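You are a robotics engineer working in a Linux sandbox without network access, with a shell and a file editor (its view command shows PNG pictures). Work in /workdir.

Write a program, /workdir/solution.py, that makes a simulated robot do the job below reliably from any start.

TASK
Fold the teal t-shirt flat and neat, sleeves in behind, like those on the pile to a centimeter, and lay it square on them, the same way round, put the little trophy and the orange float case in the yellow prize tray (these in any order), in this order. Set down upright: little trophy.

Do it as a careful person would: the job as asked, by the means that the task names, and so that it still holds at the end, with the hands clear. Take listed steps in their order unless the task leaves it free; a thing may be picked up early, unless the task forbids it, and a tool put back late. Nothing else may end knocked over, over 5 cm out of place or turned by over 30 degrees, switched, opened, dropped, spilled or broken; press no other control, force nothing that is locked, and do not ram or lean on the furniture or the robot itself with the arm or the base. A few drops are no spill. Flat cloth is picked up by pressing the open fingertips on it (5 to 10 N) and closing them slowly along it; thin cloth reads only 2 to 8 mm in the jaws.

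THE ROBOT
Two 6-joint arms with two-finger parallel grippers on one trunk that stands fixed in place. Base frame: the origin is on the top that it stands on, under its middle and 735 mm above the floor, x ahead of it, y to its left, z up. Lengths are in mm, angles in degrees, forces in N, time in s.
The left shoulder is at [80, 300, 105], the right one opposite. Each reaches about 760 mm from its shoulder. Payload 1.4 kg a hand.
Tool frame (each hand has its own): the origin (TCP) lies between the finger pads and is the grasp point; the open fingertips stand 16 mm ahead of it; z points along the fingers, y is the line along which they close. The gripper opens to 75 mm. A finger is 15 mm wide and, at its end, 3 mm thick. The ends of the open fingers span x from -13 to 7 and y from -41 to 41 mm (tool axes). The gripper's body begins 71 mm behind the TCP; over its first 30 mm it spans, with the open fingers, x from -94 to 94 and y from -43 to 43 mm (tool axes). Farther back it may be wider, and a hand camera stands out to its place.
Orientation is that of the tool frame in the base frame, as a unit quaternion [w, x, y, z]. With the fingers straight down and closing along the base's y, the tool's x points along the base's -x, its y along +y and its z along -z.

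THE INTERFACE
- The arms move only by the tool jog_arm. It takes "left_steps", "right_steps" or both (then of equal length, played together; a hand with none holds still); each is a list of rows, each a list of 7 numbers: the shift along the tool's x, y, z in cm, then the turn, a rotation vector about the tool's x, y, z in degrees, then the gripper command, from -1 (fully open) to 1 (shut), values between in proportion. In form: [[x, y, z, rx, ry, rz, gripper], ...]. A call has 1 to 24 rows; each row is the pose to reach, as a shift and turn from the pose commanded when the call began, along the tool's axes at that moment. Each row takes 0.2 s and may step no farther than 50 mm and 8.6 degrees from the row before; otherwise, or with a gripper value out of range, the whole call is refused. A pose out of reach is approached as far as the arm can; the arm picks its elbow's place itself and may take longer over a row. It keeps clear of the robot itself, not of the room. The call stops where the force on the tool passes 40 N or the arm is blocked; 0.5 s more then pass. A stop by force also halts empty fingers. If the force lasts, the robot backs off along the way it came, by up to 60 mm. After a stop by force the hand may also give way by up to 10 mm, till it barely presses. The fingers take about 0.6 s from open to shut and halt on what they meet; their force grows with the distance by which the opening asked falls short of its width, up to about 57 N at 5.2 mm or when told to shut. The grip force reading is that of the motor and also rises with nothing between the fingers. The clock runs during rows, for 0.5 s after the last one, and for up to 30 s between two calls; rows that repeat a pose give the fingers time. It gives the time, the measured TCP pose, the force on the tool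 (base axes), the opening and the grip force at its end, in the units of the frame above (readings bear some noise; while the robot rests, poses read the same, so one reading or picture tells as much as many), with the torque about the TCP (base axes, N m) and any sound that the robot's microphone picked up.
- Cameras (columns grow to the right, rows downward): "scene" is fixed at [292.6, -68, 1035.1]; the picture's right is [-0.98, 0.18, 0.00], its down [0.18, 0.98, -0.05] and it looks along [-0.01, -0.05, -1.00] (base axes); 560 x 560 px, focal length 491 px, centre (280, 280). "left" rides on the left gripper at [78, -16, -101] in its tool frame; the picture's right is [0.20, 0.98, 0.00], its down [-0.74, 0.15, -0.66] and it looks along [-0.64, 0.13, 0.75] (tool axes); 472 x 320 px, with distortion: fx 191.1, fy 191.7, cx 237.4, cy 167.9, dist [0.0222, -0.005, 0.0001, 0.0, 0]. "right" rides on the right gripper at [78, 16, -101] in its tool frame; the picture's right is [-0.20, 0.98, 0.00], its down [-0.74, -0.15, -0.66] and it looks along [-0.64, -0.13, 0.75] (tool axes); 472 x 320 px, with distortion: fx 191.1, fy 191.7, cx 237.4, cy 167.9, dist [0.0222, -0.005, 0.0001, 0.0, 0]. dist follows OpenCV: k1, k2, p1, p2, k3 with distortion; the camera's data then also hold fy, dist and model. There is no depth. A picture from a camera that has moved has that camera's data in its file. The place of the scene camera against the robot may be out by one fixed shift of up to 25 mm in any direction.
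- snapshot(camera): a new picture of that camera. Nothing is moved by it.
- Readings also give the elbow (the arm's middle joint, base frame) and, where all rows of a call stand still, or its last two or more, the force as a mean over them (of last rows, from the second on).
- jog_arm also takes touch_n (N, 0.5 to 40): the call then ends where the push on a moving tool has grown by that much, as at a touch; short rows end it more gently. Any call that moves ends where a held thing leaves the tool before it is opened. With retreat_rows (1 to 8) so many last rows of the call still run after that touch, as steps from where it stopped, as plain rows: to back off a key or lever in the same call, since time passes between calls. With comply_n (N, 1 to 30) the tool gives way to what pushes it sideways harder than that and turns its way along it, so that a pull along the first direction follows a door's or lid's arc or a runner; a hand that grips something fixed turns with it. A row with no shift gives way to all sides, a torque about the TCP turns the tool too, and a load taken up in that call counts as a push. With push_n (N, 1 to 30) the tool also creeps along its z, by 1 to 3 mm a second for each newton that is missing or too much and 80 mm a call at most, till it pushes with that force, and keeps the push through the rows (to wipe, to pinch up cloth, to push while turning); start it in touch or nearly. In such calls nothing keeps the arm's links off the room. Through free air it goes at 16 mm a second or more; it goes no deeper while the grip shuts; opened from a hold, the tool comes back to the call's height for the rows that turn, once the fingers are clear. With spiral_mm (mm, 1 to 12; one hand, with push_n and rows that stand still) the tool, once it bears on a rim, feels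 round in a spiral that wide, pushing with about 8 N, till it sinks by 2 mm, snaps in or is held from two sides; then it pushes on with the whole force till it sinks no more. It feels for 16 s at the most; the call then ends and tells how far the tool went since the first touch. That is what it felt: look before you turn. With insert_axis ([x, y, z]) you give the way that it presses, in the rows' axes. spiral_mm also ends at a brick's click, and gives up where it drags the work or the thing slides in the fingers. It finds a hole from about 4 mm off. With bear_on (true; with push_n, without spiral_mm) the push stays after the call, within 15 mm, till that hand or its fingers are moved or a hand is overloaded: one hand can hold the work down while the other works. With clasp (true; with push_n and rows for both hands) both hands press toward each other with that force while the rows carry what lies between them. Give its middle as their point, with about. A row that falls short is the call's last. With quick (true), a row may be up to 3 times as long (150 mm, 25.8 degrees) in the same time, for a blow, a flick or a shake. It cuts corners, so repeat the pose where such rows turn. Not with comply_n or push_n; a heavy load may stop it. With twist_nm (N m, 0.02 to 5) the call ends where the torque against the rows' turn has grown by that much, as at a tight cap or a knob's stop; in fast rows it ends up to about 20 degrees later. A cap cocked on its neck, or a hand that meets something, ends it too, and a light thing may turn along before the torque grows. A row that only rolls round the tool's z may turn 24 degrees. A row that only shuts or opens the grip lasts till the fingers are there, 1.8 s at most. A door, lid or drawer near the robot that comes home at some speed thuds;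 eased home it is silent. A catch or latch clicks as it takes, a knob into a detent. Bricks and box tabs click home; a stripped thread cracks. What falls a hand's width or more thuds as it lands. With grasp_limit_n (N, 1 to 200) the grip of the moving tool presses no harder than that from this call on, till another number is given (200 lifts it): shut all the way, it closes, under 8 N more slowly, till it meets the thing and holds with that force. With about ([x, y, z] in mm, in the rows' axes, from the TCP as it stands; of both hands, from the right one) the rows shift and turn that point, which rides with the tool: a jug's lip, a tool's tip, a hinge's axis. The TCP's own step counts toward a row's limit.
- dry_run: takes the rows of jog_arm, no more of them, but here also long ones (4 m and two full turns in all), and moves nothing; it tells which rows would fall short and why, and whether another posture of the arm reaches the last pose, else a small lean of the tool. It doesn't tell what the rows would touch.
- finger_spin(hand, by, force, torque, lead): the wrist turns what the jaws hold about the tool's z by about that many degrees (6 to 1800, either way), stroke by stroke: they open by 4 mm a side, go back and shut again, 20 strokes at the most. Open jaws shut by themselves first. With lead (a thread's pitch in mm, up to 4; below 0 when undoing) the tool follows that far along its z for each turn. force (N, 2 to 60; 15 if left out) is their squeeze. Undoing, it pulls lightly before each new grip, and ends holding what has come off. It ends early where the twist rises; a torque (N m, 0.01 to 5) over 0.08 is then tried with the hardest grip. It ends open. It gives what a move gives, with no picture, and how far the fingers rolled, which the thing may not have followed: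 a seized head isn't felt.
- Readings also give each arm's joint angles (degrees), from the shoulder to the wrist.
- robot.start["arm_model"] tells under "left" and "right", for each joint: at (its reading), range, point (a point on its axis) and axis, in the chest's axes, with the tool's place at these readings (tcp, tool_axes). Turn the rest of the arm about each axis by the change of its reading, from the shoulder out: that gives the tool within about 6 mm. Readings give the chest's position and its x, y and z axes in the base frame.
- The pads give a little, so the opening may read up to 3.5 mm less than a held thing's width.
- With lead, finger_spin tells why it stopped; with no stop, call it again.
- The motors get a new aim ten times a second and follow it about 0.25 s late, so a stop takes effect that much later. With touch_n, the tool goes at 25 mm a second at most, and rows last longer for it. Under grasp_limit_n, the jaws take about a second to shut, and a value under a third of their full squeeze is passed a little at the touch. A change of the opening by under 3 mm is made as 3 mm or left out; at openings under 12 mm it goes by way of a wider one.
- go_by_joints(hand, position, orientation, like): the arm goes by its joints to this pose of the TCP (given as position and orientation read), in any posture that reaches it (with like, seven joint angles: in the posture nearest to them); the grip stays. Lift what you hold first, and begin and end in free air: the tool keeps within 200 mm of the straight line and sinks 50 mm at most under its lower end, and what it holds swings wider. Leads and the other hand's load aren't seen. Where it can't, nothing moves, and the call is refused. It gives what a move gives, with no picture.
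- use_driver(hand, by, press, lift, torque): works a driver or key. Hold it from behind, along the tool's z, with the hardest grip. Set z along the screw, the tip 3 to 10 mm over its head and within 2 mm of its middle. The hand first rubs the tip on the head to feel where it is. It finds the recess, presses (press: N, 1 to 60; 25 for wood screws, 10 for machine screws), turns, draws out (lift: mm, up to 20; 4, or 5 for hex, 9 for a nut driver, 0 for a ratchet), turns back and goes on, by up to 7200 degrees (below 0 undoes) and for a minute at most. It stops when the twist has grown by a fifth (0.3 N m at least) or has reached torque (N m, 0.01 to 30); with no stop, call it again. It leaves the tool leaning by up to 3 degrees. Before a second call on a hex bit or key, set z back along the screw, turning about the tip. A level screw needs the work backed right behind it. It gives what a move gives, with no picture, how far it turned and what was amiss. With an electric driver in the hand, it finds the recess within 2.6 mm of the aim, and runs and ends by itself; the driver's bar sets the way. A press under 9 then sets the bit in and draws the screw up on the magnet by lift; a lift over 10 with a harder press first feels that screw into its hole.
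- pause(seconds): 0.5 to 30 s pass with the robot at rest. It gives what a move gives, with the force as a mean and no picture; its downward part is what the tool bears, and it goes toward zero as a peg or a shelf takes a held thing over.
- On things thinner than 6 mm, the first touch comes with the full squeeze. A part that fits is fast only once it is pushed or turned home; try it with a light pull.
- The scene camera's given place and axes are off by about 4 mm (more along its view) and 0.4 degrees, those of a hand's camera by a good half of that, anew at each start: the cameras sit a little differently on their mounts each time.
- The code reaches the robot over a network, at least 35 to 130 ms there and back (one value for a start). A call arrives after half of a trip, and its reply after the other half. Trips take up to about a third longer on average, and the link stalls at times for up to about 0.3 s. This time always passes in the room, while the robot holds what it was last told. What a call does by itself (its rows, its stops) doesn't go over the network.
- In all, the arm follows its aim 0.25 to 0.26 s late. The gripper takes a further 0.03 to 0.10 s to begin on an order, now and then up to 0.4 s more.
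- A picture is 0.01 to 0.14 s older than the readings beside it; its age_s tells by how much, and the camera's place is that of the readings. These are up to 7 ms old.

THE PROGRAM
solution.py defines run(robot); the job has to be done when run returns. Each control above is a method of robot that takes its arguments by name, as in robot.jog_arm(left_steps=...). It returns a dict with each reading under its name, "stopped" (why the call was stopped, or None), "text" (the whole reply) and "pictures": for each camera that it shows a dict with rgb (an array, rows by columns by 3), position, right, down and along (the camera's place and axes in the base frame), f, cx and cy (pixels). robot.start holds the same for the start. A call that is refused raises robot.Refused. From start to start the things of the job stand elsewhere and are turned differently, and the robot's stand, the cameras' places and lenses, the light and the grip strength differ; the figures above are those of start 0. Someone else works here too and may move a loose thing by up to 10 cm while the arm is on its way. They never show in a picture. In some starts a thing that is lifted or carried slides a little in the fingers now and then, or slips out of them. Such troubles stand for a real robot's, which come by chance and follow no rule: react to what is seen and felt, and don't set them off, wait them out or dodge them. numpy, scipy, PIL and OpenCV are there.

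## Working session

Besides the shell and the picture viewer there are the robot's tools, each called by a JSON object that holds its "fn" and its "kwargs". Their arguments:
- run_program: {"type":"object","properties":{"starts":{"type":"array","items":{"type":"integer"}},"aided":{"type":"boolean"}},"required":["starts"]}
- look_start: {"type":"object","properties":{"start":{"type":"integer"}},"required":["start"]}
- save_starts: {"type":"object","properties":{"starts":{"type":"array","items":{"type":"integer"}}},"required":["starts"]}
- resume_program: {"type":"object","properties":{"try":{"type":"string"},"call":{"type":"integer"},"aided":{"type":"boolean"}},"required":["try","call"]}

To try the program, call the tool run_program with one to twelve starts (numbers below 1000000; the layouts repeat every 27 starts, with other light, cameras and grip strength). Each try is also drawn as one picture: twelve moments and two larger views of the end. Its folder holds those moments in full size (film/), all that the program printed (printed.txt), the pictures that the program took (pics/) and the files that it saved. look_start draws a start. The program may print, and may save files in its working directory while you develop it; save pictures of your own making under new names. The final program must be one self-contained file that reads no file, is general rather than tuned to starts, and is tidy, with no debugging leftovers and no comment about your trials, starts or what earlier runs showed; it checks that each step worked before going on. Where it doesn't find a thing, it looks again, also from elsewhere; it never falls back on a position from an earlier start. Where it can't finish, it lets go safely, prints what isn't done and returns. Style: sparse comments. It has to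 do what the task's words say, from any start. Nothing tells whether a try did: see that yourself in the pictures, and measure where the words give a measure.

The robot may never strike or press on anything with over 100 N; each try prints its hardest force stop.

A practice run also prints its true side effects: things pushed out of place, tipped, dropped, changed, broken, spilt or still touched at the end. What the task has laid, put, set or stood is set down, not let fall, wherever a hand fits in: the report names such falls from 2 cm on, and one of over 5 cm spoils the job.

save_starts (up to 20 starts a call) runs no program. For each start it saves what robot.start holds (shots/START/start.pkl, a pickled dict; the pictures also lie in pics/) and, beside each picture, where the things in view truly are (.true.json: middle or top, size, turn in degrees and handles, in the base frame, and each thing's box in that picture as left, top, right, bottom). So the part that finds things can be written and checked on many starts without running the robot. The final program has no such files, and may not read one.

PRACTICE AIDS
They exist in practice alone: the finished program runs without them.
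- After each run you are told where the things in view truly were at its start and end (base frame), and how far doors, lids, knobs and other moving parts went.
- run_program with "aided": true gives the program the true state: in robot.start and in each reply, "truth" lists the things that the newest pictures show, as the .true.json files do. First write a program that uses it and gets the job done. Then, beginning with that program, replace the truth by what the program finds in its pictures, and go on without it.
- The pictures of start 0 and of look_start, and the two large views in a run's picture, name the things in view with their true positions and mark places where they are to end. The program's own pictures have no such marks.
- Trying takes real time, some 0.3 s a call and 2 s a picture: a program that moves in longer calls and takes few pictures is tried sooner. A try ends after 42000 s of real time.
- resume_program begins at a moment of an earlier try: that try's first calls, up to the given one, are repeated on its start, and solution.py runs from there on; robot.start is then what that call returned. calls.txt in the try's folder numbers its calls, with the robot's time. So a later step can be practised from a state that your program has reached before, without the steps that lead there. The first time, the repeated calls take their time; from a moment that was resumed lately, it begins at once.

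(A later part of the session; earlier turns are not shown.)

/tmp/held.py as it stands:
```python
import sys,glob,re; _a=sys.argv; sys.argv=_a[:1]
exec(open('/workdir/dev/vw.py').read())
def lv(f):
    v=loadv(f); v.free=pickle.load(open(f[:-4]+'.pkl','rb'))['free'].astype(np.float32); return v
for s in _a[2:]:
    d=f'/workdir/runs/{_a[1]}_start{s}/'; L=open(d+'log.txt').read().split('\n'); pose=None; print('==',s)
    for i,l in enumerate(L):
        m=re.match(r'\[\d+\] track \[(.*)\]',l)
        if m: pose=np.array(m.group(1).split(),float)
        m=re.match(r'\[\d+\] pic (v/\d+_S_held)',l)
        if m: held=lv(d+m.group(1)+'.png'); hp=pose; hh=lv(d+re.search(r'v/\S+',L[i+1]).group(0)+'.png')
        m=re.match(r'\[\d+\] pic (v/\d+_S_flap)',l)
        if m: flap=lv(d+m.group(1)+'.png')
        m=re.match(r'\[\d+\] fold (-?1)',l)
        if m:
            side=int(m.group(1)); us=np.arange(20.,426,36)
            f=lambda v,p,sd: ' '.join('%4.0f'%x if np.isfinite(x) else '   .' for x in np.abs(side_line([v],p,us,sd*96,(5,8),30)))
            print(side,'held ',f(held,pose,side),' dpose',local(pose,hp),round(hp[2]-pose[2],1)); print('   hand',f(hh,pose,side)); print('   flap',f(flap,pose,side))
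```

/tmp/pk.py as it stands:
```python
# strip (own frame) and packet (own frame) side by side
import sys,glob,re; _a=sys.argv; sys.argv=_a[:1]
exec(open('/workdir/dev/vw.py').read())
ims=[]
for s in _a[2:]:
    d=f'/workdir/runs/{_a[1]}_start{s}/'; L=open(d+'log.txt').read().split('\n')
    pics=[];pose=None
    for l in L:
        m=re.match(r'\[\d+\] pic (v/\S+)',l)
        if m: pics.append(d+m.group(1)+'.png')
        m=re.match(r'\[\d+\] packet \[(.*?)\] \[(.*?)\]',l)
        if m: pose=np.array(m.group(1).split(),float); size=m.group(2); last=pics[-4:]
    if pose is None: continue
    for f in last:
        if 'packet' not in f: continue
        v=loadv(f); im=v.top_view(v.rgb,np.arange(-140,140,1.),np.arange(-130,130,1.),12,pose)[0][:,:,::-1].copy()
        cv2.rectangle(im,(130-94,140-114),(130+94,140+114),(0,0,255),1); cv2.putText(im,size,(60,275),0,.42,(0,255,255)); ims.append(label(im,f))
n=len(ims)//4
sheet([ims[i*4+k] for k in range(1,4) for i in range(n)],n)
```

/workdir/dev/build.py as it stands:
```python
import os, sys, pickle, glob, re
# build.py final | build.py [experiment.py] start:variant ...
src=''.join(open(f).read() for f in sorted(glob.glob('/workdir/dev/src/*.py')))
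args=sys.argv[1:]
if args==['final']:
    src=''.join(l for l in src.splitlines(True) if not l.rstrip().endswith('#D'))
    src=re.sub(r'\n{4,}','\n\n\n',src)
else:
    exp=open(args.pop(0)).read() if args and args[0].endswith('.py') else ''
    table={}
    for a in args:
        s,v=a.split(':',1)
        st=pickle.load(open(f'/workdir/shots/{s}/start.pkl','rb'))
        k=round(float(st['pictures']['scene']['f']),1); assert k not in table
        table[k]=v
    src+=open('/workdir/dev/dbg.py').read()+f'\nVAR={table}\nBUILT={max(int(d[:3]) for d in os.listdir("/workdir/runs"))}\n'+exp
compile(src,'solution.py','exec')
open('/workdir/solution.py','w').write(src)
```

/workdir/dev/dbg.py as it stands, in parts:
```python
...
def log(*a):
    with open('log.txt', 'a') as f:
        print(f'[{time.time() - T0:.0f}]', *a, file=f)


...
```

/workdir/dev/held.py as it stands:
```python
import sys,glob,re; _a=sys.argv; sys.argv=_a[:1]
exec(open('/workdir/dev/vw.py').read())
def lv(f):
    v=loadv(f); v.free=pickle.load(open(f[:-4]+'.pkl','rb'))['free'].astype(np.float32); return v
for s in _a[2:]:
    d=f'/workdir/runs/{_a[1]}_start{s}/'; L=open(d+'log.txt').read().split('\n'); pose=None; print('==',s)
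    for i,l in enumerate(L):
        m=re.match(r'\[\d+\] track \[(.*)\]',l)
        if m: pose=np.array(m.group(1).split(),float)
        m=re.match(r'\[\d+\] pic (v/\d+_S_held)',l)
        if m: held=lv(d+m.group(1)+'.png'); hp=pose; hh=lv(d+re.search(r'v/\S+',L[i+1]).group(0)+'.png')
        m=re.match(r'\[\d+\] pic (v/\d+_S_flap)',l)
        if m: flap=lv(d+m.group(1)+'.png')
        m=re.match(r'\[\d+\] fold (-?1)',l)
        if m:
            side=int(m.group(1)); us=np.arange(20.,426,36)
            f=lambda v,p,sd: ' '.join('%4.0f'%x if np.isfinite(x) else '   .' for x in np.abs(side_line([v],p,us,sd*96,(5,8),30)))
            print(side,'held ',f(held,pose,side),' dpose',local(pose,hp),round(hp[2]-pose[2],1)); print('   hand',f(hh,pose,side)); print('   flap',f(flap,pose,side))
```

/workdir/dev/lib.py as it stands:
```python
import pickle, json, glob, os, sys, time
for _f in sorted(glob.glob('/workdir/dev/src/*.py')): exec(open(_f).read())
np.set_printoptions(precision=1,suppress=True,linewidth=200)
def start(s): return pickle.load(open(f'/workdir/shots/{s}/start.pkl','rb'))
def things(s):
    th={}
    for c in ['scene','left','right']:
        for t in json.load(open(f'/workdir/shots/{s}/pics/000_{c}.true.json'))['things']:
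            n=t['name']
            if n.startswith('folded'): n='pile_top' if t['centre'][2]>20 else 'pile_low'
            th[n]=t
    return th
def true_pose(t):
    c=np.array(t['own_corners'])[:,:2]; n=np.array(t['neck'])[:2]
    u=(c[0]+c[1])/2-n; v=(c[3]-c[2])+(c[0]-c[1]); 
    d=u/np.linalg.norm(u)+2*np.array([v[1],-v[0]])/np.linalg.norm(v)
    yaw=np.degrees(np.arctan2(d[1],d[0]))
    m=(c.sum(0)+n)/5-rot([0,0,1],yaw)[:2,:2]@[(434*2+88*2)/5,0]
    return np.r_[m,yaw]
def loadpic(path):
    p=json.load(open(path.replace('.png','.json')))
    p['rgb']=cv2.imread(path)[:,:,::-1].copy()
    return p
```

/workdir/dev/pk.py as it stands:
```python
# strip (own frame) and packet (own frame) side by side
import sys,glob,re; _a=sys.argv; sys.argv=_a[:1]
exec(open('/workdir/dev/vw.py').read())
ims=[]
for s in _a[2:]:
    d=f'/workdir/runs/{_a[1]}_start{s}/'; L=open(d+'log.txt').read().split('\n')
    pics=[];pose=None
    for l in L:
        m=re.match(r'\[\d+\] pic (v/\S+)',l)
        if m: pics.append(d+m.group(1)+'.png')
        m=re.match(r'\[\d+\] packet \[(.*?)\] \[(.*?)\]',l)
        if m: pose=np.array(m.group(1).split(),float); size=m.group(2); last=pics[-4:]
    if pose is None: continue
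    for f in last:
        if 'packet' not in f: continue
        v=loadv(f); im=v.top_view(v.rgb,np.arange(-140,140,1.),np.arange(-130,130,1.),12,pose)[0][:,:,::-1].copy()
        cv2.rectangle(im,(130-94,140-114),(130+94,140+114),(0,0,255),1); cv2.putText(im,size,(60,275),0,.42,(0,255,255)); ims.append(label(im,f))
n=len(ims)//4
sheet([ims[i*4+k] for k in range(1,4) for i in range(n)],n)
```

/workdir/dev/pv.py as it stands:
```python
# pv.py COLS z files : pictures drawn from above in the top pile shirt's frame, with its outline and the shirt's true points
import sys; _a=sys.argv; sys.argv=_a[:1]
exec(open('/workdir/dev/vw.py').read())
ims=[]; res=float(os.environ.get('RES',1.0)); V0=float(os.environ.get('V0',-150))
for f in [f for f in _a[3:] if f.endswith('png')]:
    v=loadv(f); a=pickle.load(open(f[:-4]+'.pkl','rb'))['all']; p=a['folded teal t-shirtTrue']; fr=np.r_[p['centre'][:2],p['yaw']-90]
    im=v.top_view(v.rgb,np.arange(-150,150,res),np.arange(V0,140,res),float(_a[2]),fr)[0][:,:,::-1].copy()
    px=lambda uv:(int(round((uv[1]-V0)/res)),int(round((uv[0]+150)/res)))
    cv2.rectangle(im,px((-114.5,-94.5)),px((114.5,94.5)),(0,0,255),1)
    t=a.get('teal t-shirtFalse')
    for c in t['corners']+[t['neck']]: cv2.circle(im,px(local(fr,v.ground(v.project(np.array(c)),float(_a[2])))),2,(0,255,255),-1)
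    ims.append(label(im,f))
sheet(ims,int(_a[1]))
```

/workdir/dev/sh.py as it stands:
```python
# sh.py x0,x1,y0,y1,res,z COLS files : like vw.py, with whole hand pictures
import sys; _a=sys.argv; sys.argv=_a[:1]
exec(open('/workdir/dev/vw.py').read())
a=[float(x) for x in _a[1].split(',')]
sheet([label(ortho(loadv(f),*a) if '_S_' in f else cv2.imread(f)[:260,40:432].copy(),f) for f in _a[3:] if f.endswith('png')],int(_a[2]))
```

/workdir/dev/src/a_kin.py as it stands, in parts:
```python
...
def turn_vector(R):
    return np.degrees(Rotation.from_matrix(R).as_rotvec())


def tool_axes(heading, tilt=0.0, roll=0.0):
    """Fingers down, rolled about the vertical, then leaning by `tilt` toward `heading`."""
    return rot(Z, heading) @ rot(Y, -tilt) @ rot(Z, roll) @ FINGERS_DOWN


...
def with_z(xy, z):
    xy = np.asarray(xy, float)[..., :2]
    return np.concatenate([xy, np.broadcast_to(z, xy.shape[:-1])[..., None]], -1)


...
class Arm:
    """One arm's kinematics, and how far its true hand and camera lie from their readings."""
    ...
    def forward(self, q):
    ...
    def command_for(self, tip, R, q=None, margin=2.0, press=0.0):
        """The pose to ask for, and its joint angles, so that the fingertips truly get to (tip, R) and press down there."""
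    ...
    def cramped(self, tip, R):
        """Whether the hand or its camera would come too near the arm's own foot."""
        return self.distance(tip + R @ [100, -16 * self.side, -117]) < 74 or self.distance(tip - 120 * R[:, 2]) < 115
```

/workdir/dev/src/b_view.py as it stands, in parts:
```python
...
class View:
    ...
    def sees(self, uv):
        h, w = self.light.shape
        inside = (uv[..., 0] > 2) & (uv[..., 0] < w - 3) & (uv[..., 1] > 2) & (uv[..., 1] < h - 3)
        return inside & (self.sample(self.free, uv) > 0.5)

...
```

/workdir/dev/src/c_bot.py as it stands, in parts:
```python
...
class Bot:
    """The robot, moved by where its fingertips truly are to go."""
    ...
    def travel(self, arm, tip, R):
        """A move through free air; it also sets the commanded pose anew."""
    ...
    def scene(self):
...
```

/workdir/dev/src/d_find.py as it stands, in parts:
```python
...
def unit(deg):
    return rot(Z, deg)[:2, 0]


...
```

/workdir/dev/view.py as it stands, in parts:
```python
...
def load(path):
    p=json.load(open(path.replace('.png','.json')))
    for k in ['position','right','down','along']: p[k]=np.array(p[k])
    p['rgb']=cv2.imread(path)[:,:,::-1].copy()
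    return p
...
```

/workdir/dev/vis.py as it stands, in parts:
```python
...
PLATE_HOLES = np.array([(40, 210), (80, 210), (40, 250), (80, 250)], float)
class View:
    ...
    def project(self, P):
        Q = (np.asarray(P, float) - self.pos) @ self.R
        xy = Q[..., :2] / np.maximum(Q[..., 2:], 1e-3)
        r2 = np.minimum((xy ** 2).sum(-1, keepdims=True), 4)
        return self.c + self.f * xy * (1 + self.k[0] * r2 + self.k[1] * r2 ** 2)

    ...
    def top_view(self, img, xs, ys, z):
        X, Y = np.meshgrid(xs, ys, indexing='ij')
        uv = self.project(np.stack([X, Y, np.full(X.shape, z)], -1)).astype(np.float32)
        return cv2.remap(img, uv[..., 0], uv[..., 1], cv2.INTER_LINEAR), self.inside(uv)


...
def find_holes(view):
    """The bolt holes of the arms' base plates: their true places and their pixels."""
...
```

View /workdir/dev/o.png

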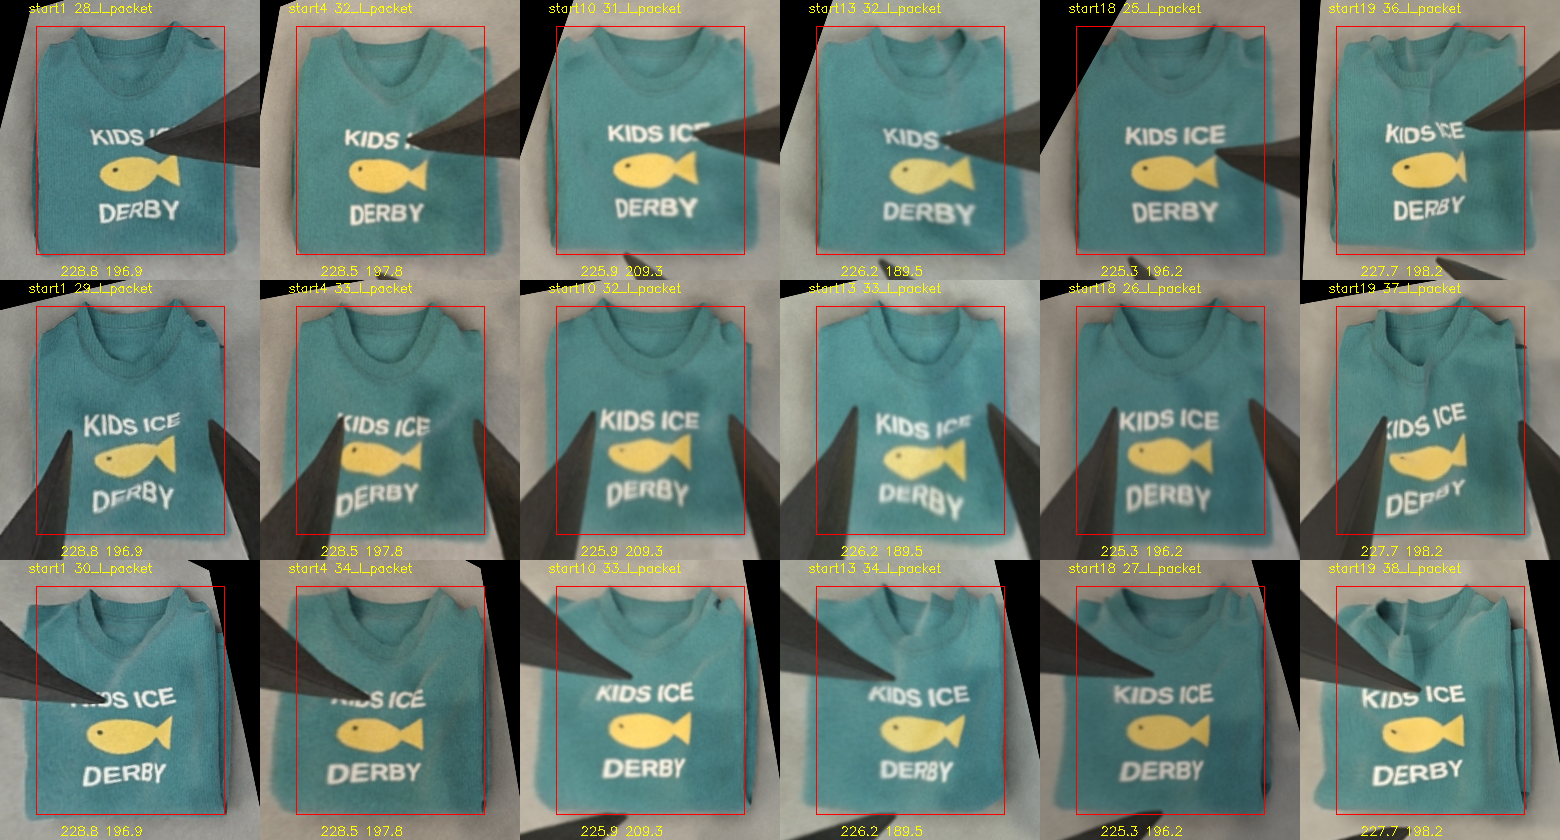

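```bash
cd /workdir; python3 dev/sh.py 0,620,-330,330,1.0,5 2 runs/043_start23/v/07_S_survey.png runs/043_start13/v/*_S_flap.png; grep -E "t=(6[5-9]|7[0-9])\.|grips|gaps|track" runs/043_start23/log.txt | cut -c1-150
```

```text
[353] track [ 77.7 -47.4   2.7] 0.83
[366]  t=65.8 l aim=[165.5 208.4  65. ] d=[ 2.4 -2.1  0.5] dr=[-0.8 -0.8 -0.1] F=[0.9 2.2 2.1] gap=30.4 gf=0.0 
[369]  t=66.7 r aim=[491.3 132.5  34. ] d=[-1.  -0.1 -0. ] dr=[ 1.3 -1.3 -0.2] F=[-12.3 -13.9  -2.6] gap=29.6 gf=0.0 
[369]  t=66.7 l aim=[165.5 208.4  34. ] d=[-0.4 -0.4 -0.3] dr=[-0.1 -0.1  0. ] F=[-2.1 -1.4  0.7] gap=27.4 gf=0.0 
[372]  t=67.5 r aim=[491.3 132.5  22. ] d=[ 1.8  0.4 -0.2] dr=[ 0.7 -0.8 -0.1] F=[ -9.7 -11.4  -1.8] gap=29.6 gf=0.0 
[372]  t=67.5 l aim=[165.5 208.4  22. ] d=[-0.8 -0.9  0.9] dr=[-0.1 -0.1 -0.1] F=[1.3 0.2 1.9] gap=27.4 gf=0.1 
[397]  t=68.5 r aim=[491.3 132.5   0. ] d=[ 2.2  1.5 -1.7] dr=[ 0.2 -0.4  0.1] F=[3.  5.5 5.5] gap=29.6 gf=0.3 
[397]  t=68.5 l aim=[165.5 208.4   0. ] d=[-0.5  0.6  0.7] dr=[-0.1 -0.   0.1] F=[-0.6 -1.4  7. ] gap=27.4 gf=0.1 
[501]  t=70.5 r aim=[495.6 119.2  -1.7] d=[ 0.2  9.1 -1.3] dr=[ 0.9 -0.8  0.2] F=[0.1 2.  6.3] gap=2.1 gf=53.3 
[501]  t=70.5 l aim=[169.2 194.9   0.7] d=[-2.3  4.8  0.1] dr=[ 0.7  0.6 -0.4] F=[-1.2  6.6  8.7] gap=1.1 gf=53.5 
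[501] gaps [2.1, 1.1]
[501] grips [102.2 238.4] [427.4 148.4] lines [102.  92.]
[628]  t=72.4 r aim=[496.4 101.2  27.3] d=[-1.3  1.8 -5.9] dr=[-0.2 -0.1 -0.3] F=[ 9.3 12.   0.9] gap=2.1 gf=53.2 
[628]  t=72.4 l aim=[173.2 109.9  95. ] d=[ 2.3  3.4 -1.3] dr=[ 0.1 -0.5  0.3] F=[-1.   4.5 -3.6] gap=0.9 gf=53.5 
[633] track [ 82.2 -44.    3.5] 0.63
[727]  t=74.7 r aim=[501.2  68.2  48. ] d=[-3.1  4.8 -7.7] dr=[-0.8  0.7 -0.3] F=[-1.3 -1.9 -1. ] gap=2.1 gf=52.6 stopped in row 5 (left hand): the he
[727]  t=74.7 l aim=[180.5  29.8  95. ] d=[ 1.7 12.7 -1. ] dr=[1.5 0.7 1.2] F=[-0.1 -0.4 -0.2] gap=0.0 gf=41.0 stopped in row 5 (left hand): the held 
    bot.move({hand: [at(hand, k / 16) for k in part] for hand in grips}, step=45)
[785]  t=76.1 r aim=[498.2  73.    5. ] d=[ 0.6  0.6 32.4] dr=[ 0.2 -0.2  0.1] F=[-1.9 -0.7 -0.1] gap=2.1 gf=52.6 stopped in row 1 (right hand): the f
[832]  t=77.5 l aim=[182.3  42.4 104. ] d=[ 0.8 -0.8 -1.7] dr=[-0. -0. -0.] F=[-0.8  0.2 -1.7] gap=25.0 gf=0.2 
[900]  t=79.5 l aim=[185. 485. 205.] d=[ 0.7  0.5 -1.4] dr=[-0.2  0.2  0.4] F=[2.1 1.2 3.4] gap=25.0 gf=0.0 
```

View /workdir/dev/o.png

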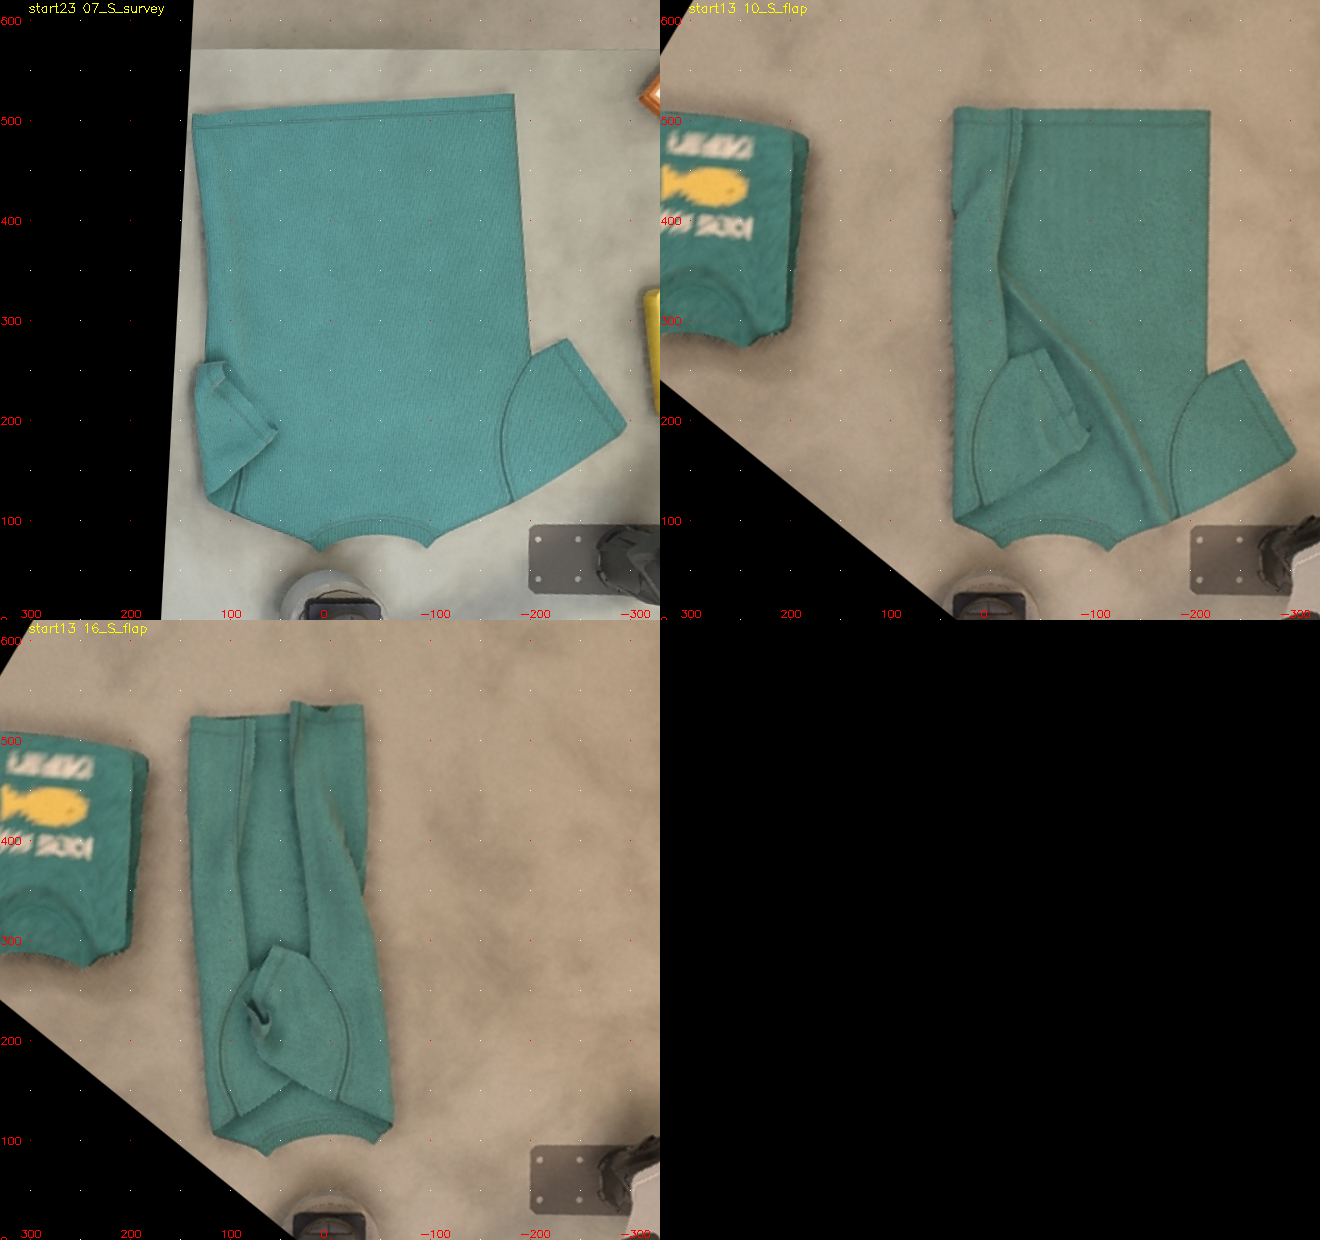

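```bash
cd /workdir
cat > dev/e23.py <<'E'


def run(robot):
    bot = Bot(robot)
    arm = bot.right
    log('range', arm.range.tolist())
    bot.travel(arm, [350, -300, 100], tool_axes(0))
    first = True
    for heading in (0, -40, 30):
        for z in (5, 45):
            for roll in (-120, -90, -60, -30, 0, 30, 60, 90, 120):
                least = None
                for r in range(230, 99, -10):
                    tip = with_z(arm.base + r * unit(heading), z)
                    R = tool_axes(heading, 0, roll)
                    a = arm.command_for(tip, R)
                    if a is None: break
                    p0, R0, _ = arm.asked
                    out = robot.dry_run(right_steps=[[*(R0.T @ (a[0] - p0) / 10).tolist(), *turn_vector(R0.T @ a[1]).tolist(), 0]])
                    if first: log({k: str(v)[:400] for k, v in out.items()}); first = False
                    if 'short' in out['text'].replace('no row', '').replace('none', '') and 'short by' in out['text']:
                        if roll == 0: log(out['text'][:400])
                        break
                    least = r
                log('least', heading, z, roll, least, 'mine', next((r for r in range(100, 240, 10) if not arm.cramped(with_z(arm.base + r * unit(heading), z), tool_axes(heading, 0, roll))), None))
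E
python3 dev/build.py dev/e23.py
```

```text
(no output)
```

{"fn": "run_program", "kwargs": {"starts": [17], "aided": true}}

```text
start 17: the program ran to its end; ended at 84 s after 617 calls; force stops 0; side effects: none; picture: runs/044_start17/film.png
truly, at the start (base frame, mm): teal t-shirt middle [293.0, 34.0, 2.0], its own corners (two of the hem, then the upper outer ends) [[524.0, 201.0, 2.0], [524.0, -132.0, 2.0], [178.0, -218.0, 3.0], [178.0, 286.0, 3.0]], the middle of its top edge [90.0, 34.0, 2.0], 100% lying open; little trophy middle [392.0, -277.0, 26.0], turned 141.0 degrees; derby tray top [230.0, -303.0, 4.0], turned 98.0 degrees; orange float case middle [493.0, -213.0, 11.0], turned 75.0 degrees; folded teal t-shirt middle [398.0, 437.0, 31.0], turned 100.0 degrees; folded teal t-shirt middle [399.0, 427.0, 10.0], turned 98.0 degrees; yellow prize tray middle [230.0, -303.0, 14.0], turned 98.0 degrees; jig case middle [432.0, 610.0, 8.0], turned 96.0 degrees; flat box left front ear middle [445.0, 691.0, 2.0], turned to -0.0 degrees (shut 90.0, open 0.0)
truly, at the end (base frame, mm): teal t-shirt middle [293.0, 34.0, 2.0], its own corners (two of the hem, then the upper outer ends) [[524.0, 201.0, 2.0], [524.0, -132.0, 2.0], [178.0, -218.0, 3.0], [178.0, 286.0, 3.0]], the middle of its top edge [90.0, 34.0, 2.0], 100% lying open; little trophy middle [392.0, -277.0, 26.0], turned 141.0 degrees; derby tray top [230.0, -303.0, 4.0], turned 98.0 degrees; orange float case middle [493.0, -213.0, 11.0], turned 75.0 degrees; yellow prize tray middle [230.0, -303.0, 14.0], turned 98.0 degrees; folded teal t-shirt middle [398.0, 437.0, 31.0], turned 100.0 degrees; folded teal t-shirt middle [399.0, 427.0, 10.0], turned 98.0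 degrees; jig case middle [432.0, 610.0, 8.0], turned 96.0 degrees; flat box left front ear middle [445.0, 691.0, 2.0], turned to -0.0 degrees (shut 90.0, open 0.0)
truly, parts that move: flat box left front ear turns from 90 (shut) to 0 (open) degrees: -0 at the start, -0 to -0 on the way, -0 at the end
```

```bash
cd /workdir; grep -vE "least" runs/044_start17/log.txt | cut -c1-900 | head -8; grep least runs/044_start17/log.txt | awk '{k=$3" "$4; a[k]=a[k]"  "$5":"$6"/"$8} END{for(k in a) print k,a[k]}' | sort
```

```text
[0] range [[-148.0, 173.0], [-88.0, 118.0], [2.0, 175.0], [-88.0, 88.0], [2.0, 178.0], [-118.0, 118.0]]
[4]  t=1.0 r aim=[ 350. -300.  100.] d=[-0.4  1.2 -0.6] dr=[ 0.1  0.6 -0.1] F=[8.8 2.2 3. ] gap=74.9 gf=0.0 
[4] {'stopped': 'None', 'text': 'every row is in reach', 'every row is in reach': '', 'truth': "[{'name': 'teal t-shirt', 'centre': [293.0, 34.0, 2.0], 'corners': [[524.0, 201.0, 2.0], [178.0, 286.0, 3.0], [178.0, -218.0, 3.0], [524.0, -132.0, 2.0]], 'top_z': 9.0, 'own_corners': [[524.0, 201.0, 2.0], [524.0, -132.0, 2.0], [178.0, -218.0, 3.0], [178.0, 286.0, 3.0]], 'lies_open': 1.0, 'neck': [90.0, 34.0, 2.0]}, {'name': 'little trophy', 'centre': [392.0, -277.0, 26.0], 'size': [34.0, 34.0, 52", 'pictures': '{}'}
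[40] right hand would fall short: row 1 (row 1: the arm would meet the robot's body; short by 13.0 mm and 0.0 degrees; no clear posture reaches the last pose from here; it does with the tool turned by [-15.0, 0.0, 0.0] degrees about the base axes)
[99] right hand would fall short: row 1 (row 1: the arm would meet the robot's body; short by 5.0 mm and 0.0 degrees; no clear posture reaches the last pose from here; it does with the tool turned by [-15.0, 0.0, 0.0] degrees about the base axes)
[158] right hand would fall short: row 1 (row 1: the arm would meet the robot's body; short by 7.0 mm and 1.0 degrees; no clear posture reaches the last pose from here; it does with the tool turned by [-11.0, 10.0, 0.0] degrees about the base axes)
[218] right hand would fall short: row 1 (row 1: the arm would meet the robot's body; short by 8.0 mm and 2.0 degrees; no clear posture reaches the last pose from here; it does with the tool turned by [-11.0, 10.0, 0.0] degrees about the base axes)
[279] right hand would fall short: row 1 (row 1: the arm would meet the robot's body; short by 6.0 mm and 1.0 degrees; no clear posture reaches the last pose from here; it does with the tool turned by [-13.0, -8.0, 0.0] degrees about the base axes)
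-40 45   -120:150/120  -90:130/120  -60:120/120  -30:110/120  0:150/180  30:140/160  60:120/120  90:130/120  120:150/120
-40 5   -120:150/120  -90:140/120  -60:130/120  -30:120/120  0:170/180  30:160/160  60:120/120  90:130/120  120:150/120
0 45   -120:150/120  -90:130/120  -60:120/120  -30:100/120  0:150/180  30:140/160  60:120/120  90:130/120  120:150/120
0 5   -120:150/120  -90:130/120  -60:120/120  -30:110/120  0:160/180  30:160/160  60:120/120  90:130/120  120:150/120
30 45   -120:150/120  -90:130/120  -60:120/120  -30:100/120  0:150/180  30:140/160  60:120/120  90:130/120  120:150/120
30 5   -120:150/120  -90:130/120  -60:120/120  -30:110/120  0:170/180  30:160/160  60:120/120  90:130/120  120:150/120
```

```bash
cd /workdir; cat > /tmp/c.py <<'E'
exec(open('/workdir/dev/lib.py').read())
import re
for s in (1,3,4,5,8,10,11,13,17,18,19,23):
    se,le,re_=pickle.load(open(f'/workdir/runs/043_start{s}/cal.pkl','rb'))
    L=open(f'/workdir/runs/043_start{s}/log.txt').read()
    p=re.findall(r'\] pile \[(.*?)\] \S+ true \[(.*?)\]',L)[0]
    d=np.array(p[0].split(),float)-np.array(p[1].split(),float)
    t=re.findall(r'search yellow prize tray \[(.*?)\] \S+ true \[(.*?)\]',L)[0]
    print(s,'pile err',d,'at',p[1],'tray err',(np.array(t[0].split(),float)-np.array(t[1].split(),float))[:2],'scene',se,'J',le[:6],'sag',le[6:12]*10)
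E
python3 /tmp/c.py; python3 dev/pv.py 3 27 runs/043_start4/v/0[345]_l_packet.png
```

```text
1 pile err [-0.9 -4.6 -1.1] at 444. 287.  -6. tray err [-0.8 -0.3] scene [-7.5  5.3 -9.9 -0.  -0.4 -0.5] J [ 0.4 -0.8  0.9 -3.2  0.7 -0.4] sag [0.  0.2 0.8 3.9 5.1 0. ]
3 pile err [ 0.9 -1.5 -1. ] at 328. 306.   6. tray err [ 0.3 -0.3] scene [ -3.8   2.4 -10.6  -0.   -0.5   0.2] J [-0.  -0.4 -0.5  1.5  0.6  0.5] sag [ 0.   0.9 -0.   3.4  5.1 -0. ]
4 pile err [14.1  1.6 -0.3] at 464. 398.   4. tray err [10.2 -4.3] scene [ 0.   0.  -9.   0.2 -0.2 -0. ] J [-0.3  1.5 -1.1  3.3 -1.   3.3] sag [ 0.   0.1 -0.1  4.2  4.9  0. ]
5 pile err [-1.6 -2.4 -0.7] at 336. 343.  -7. tray err [ 0.7 -0.8] scene [-5.9 13.7 -8.8  0.2 -0.2 -0.1] J [-0.1 -1.   0.5 -1.4 -0.9 -1.4] sag [0.  0.8 0.4 3.8 5.1 0. ]
8 pile err [1.  0.8 0. ] at 432. 340.  -6. tray err [ 0.8 -0.3] scene [-1.  -0.7 -7.1 -0.7 -0.4  0.3] J [ 0.6 -0.8 -0.5 -0.3  2.3 -1.2] sag [ 0.   0.5  0.6  5.2  5.1 -0. ]
10 pile err [ 2.1  2.1 -0.6] at 346. 392.   7. tray err [ 1.2 -0.8] scene [ -0.3  -9.6 -10.   -0.1   0.1  -0. ] J [ 0.5 -0.2 -0.4  1.1  2.1 -1.4] sag [0.  0.5 0.5 4.2 5.1 0. ]
11 pile err [ 1.   0.2 -1.6] at 409. 376. -13. tray err [1.2 0.7] scene [-3.5  1.   1.3 -0.1  0.4 -0. ] J [ 0.  -0.6  0.3 -1.1  0.8 -0.1] sag [ 0.   0.4  0.3  3.3  5.2 -0. ]
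13 pile err [-1.4  2.8  0.5] at 383. 281.  -6. tray err [ 0.3 -2.2] scene [-11.2  -3.9  -9.   -0.2  -0.3   0. ] J [-1.3  0.3 -0.6  2.6 -3.  -0.7] sag [ 0.   0.5  0.2  4.4  5.1 -0. ]
17 pile err [ 2.  -4.4 -0.8] at 398. 437.  10. tray err [ 0.7 -0.3] scene [ 3.5  7.5 -3.3 -0.  -0.3 -0. ] J [ 0.3 -1.5  0.4 -3.1  0.6  0.7] sag [0.  0.6 0.3 3.5 5.  0. ]
18 pile err [-0.3  0.6 -1.2] at 322. 330.  11. tray err [ 3.2 -0.3] scene [15.8  3.1 -1.8 -0.5  0.   0.2] J [ 0.2 -0.2 -0.1  1.2  1.5 -1.3] sag [ 0.   0.8  0.2  3.1  5.  -0. ]
19 pile err [ 2.3 -4.7 -1.4] at 418. 436.  -2. tray err [-0.3 -0.3] scene [-11.  -12.4 -14.3   0.2  -0.1   0.1] J [ 0.3 -1.3 -0.3 -3.5  0.2  1.2] sag [ 0.   0.5  0.5  5.4  5.2 -0. ]
23 pile err [-0.6 -3.3 -0.4] at 378. 389.  17. tray err [0.2 0.7] scene [-6.2  0.2 -5.6  0.1 -0.  -0. ] J [-0.5 -1.5  0.7 -2.5 -2.1  1.7] sag [0.  0.8 0.6 4.2 5.1 0. ]
```

View /workdir/dev/o.png

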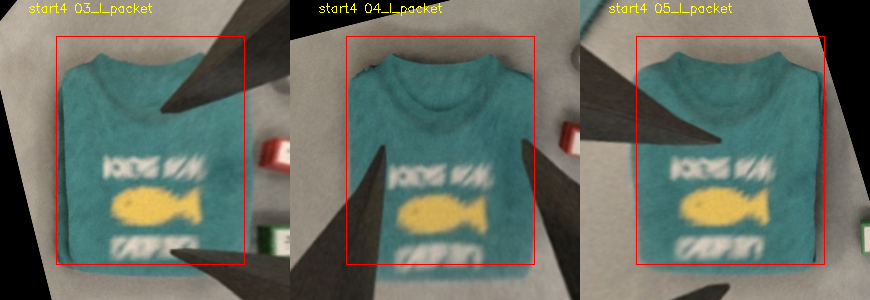

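```bash
cd /workdir; ls runs/043_start4/pics | head -8; cat > /tmp/c.py <<'E'
exec(open('/workdir/dev/lib.py').read())
ims=[]
for s in (4,1,18,13):
    f=sorted(glob.glob(f'/workdir/runs/043_start{s}/pics/*scene.png'))
    f=[x for x in f if '000_' not in x][0]
    v=View(loadpic(f)); print(s,f,len(find_holes(v)[0]))
    for side in (1,-1):
        xs, ys = np.arange(-10, 131.0), side * 230 + np.arange(-70, 71.0)
        top,_=v.top_view(v.rgb,xs,ys,0); ims.append(cv2.resize(np.clip(top[:,:,::-1]*1.8,0,255).astype(np.uint8),None,fx=2.5,fy=2.5))
cv2.imwrite('dev/o.png',np.vstack([np.hstack(ims[0::2]),np.hstack(ims[1::2])]))
E
python3 /tmp/c.py
```

```text
000_left.json
000_left.png
000_right.json
000_right.png
000_scene.json
000_scene.png
003_scene.json
003_scene.png
4 /workdir/runs/043_start4/pics/003_scene.png 0
1 /workdir/runs/043_start1/pics/003_scene.png 8
18 /workdir/runs/043_start18/pics/003_scene.png 8
13 /workdir/runs/043_start13/pics/003_scene.png 4
```

View /workdir/dev/o.png

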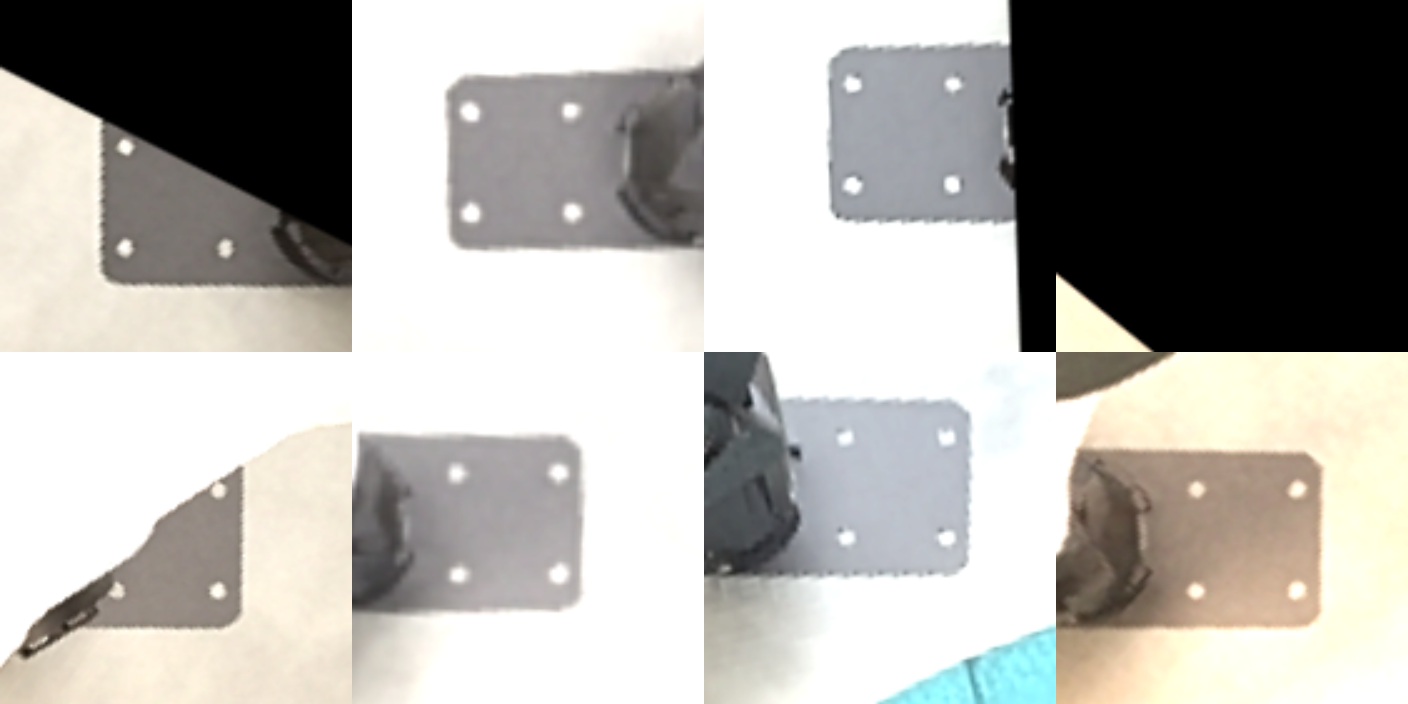

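```bash
cd /workdir; cat dev/fake.py; cat > /tmp/c.py <<'E'
exec(open('/workdir/dev/lib.py').read())
for s in range(40):
    st=start(s); v=View(st['pictures']['scene']); out=[]
    for r,hd,z in ((223,56,205),(430,45,205),(430,95,205),(430,0,205)):
        n=[]
        view=View(st['pictures']['scene'])
        for name in ('left','right'):
            arm=Arm(st,name); tip=with_z(arm.base+r*unit(hd*arm.side),z)
            q=arm.command_for(tip,tool_axes(hd*arm.side,30))[2]
            tcp,R,joints,_=arm.forward(q)
            for point in np.vstack([np.linspace(joints[k], joints[k + 1], 12) for k in (1, 2, 3, 4)]):
                cv2.circle(view.free, np.round(view.project(point)).astype(int).tolist(), int(48 * view.f[0] / (view.pos[2] - point[2])), 0, -1)
        for side in (1,-1):
            n.append(int(sum(all(view.sees(view.project(with_z(h+8*unit(a),0))[None])[0] for a in range(0,360,90)) for h in PLATE_HOLES*[1,side])))
        out.append(n)
    if sum(k for k in out[0] if k>2)<7: print(s,v.pos.round(),out)
E
python3 /tmp/c.py
```

```text
# runs solution.py against a kinematic stand-in (pictures are rendered teal outlines) to catch plain bugs
import sys,os; exec(open('/workdir/dev/lib.py').read())
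os.environ['FAKE']='1'
_t=open('/workdir/dev/t8.py').read(); exec(_t[_t.index('def segs'):_t.index("if __name__")])
class Refused(Exception): pass
class Fake:
    Refused=Refused
    def __init__(s,n):
        s.start=start(n); s.th=things(n); s.pose=true_pose(s.th['teal t-shirt']); s.r=dict(s.start); s.arm={h:Arm(s.start,h) for h in('left','right')}
        s.cmd={h:(np.array(s.r[h+'_position']),from_quat(s.r[h+'_orientation'])) for h in s.arm}; s.c0=dict(s.cmd); s.r['stopped']=None; s.r['text']=''; s.calls=0
    def set(s,h,p,R,g=None):
        s.cmd[h]=(p,R); p=p.copy(); p[2]=max(p[2],-R[2,2]*16)
        q,ok=s.arm[h].inverse(p,R,np.array(s.r[h+'_joint angles'])[Arm.JOINTS])
        if not ok: q,ok=s.arm[h].inverse(p,R)
        if not ok: print('FAKE: unreachable',h,p)
        a=np.zeros(7); a[Arm.JOINTS]=q; s.r=dict(s.r); s.r.update({h+'_position':p.tolist(),h+'_orientation':to_quat(R),h+'_joint angles':a.tolist()})
        if g is not None: s.r[h+'_finger_gap']=max(3.5,37.5*(1-g))
    def go_by_joints(s,hand,position,orientation,like=None):
        s.calls+=1; s.r['t']+=1.2; s.set(hand,np.array(position),from_quat(orientation)); return s.r
    def jog_arm(s,**kw):
        s.calls+=1
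        for h in s.arm:
            rows=kw.get(h+'_steps')
            if not rows: continue
            assert 1<=len(rows)<=24; p0,R0=s.cmd[h]; pp,Rp=p0,R0; k=3 if kw.get('quick') else 1
            for r in rows:
                p,R=p0+R0@np.array(r[:3])*10,R0@turn(np.array(r[3:6]))
                if np.linalg.norm(p-pp)>50*k or np.linalg.norm(turn_vector(R@Rp.T))>8.6*k: raise Refused(f'step {np.linalg.norm(p-pp)} {np.linalg.norm(turn_vector(R@Rp.T))}')
                pp,Rp=p,R; s.set(h,p,R,r[6])
            s.r['t']+=.2*len(rows)+.5
        s.clash(); return s.r
    def clash(s):
        q={h:np.array(s.r[h+'_joint angles'])[Arm.JOINTS] for h in s.arm}
        n=near(s.arm['left'],q['left'],s.arm['right'],q['right'],1)[0]
        if n[0]<112: print('FAKE near',s.calls,n,np.round(s.cmd['left'][0]),np.round(s.cmd['right'][0]))
    def pause(s,seconds): return s.r
    def snapshot(s,camera):
        pic=dict(s.start['pictures'][camera])
        if camera!='scene':
            p0,R0=s.c0[camera]; p,R=np.array(s.r[camera+'_position']),from_quat(s.r[camera+'_orientation']); Q=R@R0.T
            pic['position']=p+Q@(np.array(pic['position'])-p0)
            for k in('right','down','along'): pic[k]=Q@np.array(pic[k])
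            v=View(pic); h,w=v.light.shape; uv=np.stack(np.meshgrid(np.arange(w),np.arange(h)),-1)
            g=local(s.pose,v.ground(uv,2)).astype(np.float32)
            m=np.full((1200,1200,3),150,np.uint8); cv2.fillPoly(m,[np.round((OUTLINE+600)*16).astype(np.int32)],(50,130,135),cv2.LINE_AA,4)
            pic['rgb']=cv2.remap(m,g[...,0]+600,g[...,1]+600,cv2.INTER_LINEAR,borderMode=cv2.BORDER_REPLICATE)
        return dict(pictures={camera:pic},truth=list(s.th.values()))
if __name__=='__main__':
    for n in sys.argv[1:]:
        os.makedirs('/tmp/fake',exist_ok=True); os.chdir('/tmp/fake'); os.system('rm -rf log.txt v')
        g={}; exec(open('/workdir/solution.py').read(),g); f=Fake(int(n)); g['run'](f)
        print(n,'calls',f.calls,'t',round(f.r['t'])); os.system("grep -v ' t=\\|pic \\|centre' log.txt | cut -c1-150")
4 [ 161. -417.  971.] [[2, 1], [2, 2], [2, 3], [2, 1]]
11 [360. 181. 961.] [[0, 4], [0, 4], [0, 4], [0, 4]]
12 [ 468. -116. 1073.] [[1, 4], [1, 4], [1, 4], [1, 4]]
13 [ 192.   -9. 1065.] [[0, 4], [0, 4], [0, 4], [0, 4]]
16 [481.  39. 998.] [[1, 4], [1, 4], [1, 4], [1, 4]]
17 [111. 147. 949.] [[1, 4], [1, 4], [1, 4], [1, 4]]
19 [329. 185. 955.] [[0, 4], [0, 4], [0, 4], [0, 4]]
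22 [  48.   19. 1024.] [[0, 4], [0, 4], [0, 4], [0, 4]]
23 [308. 224. 963.] [[0, 4], [0, 4], [0, 4], [0, 4]]
26 [143. 184. 960.] [[2, 4], [2, 4], [2, 4], [2, 4]]
28 [ 221. -332. 1069.] [[0, 3], [0, 4], [0, 4], [0, 2]]
30 [ 410. -102. 1073.] [[0, 4], [0, 4], [0, 4], [0, 4]]
32 [  41.  112. 1005.] [[0, 4], [0, 4], [0, 4], [0, 4]]
33 [ 213. -300. 1073.] [[0, 3], [0, 4], [0, 4], [0, 2]]
34 [ 100. -308. 1043.] [[1, 1], [1, 4], [1, 4], [1, 3]]
35 [  72. -210. 1054.] [[4, 2], [4, 4], [4, 4], [4, 4]]
36 [ 200.   -7. 1020.] [[1, 4], [1, 4], [1, 4], [1, 4]]
37 [178.  53. 980.] [[0, 4], [0, 4], [0, 4], [0, 4]]
38 [346. 184. 960.] [[0, 4], [0, 4], [0, 4], [0, 4]]
```

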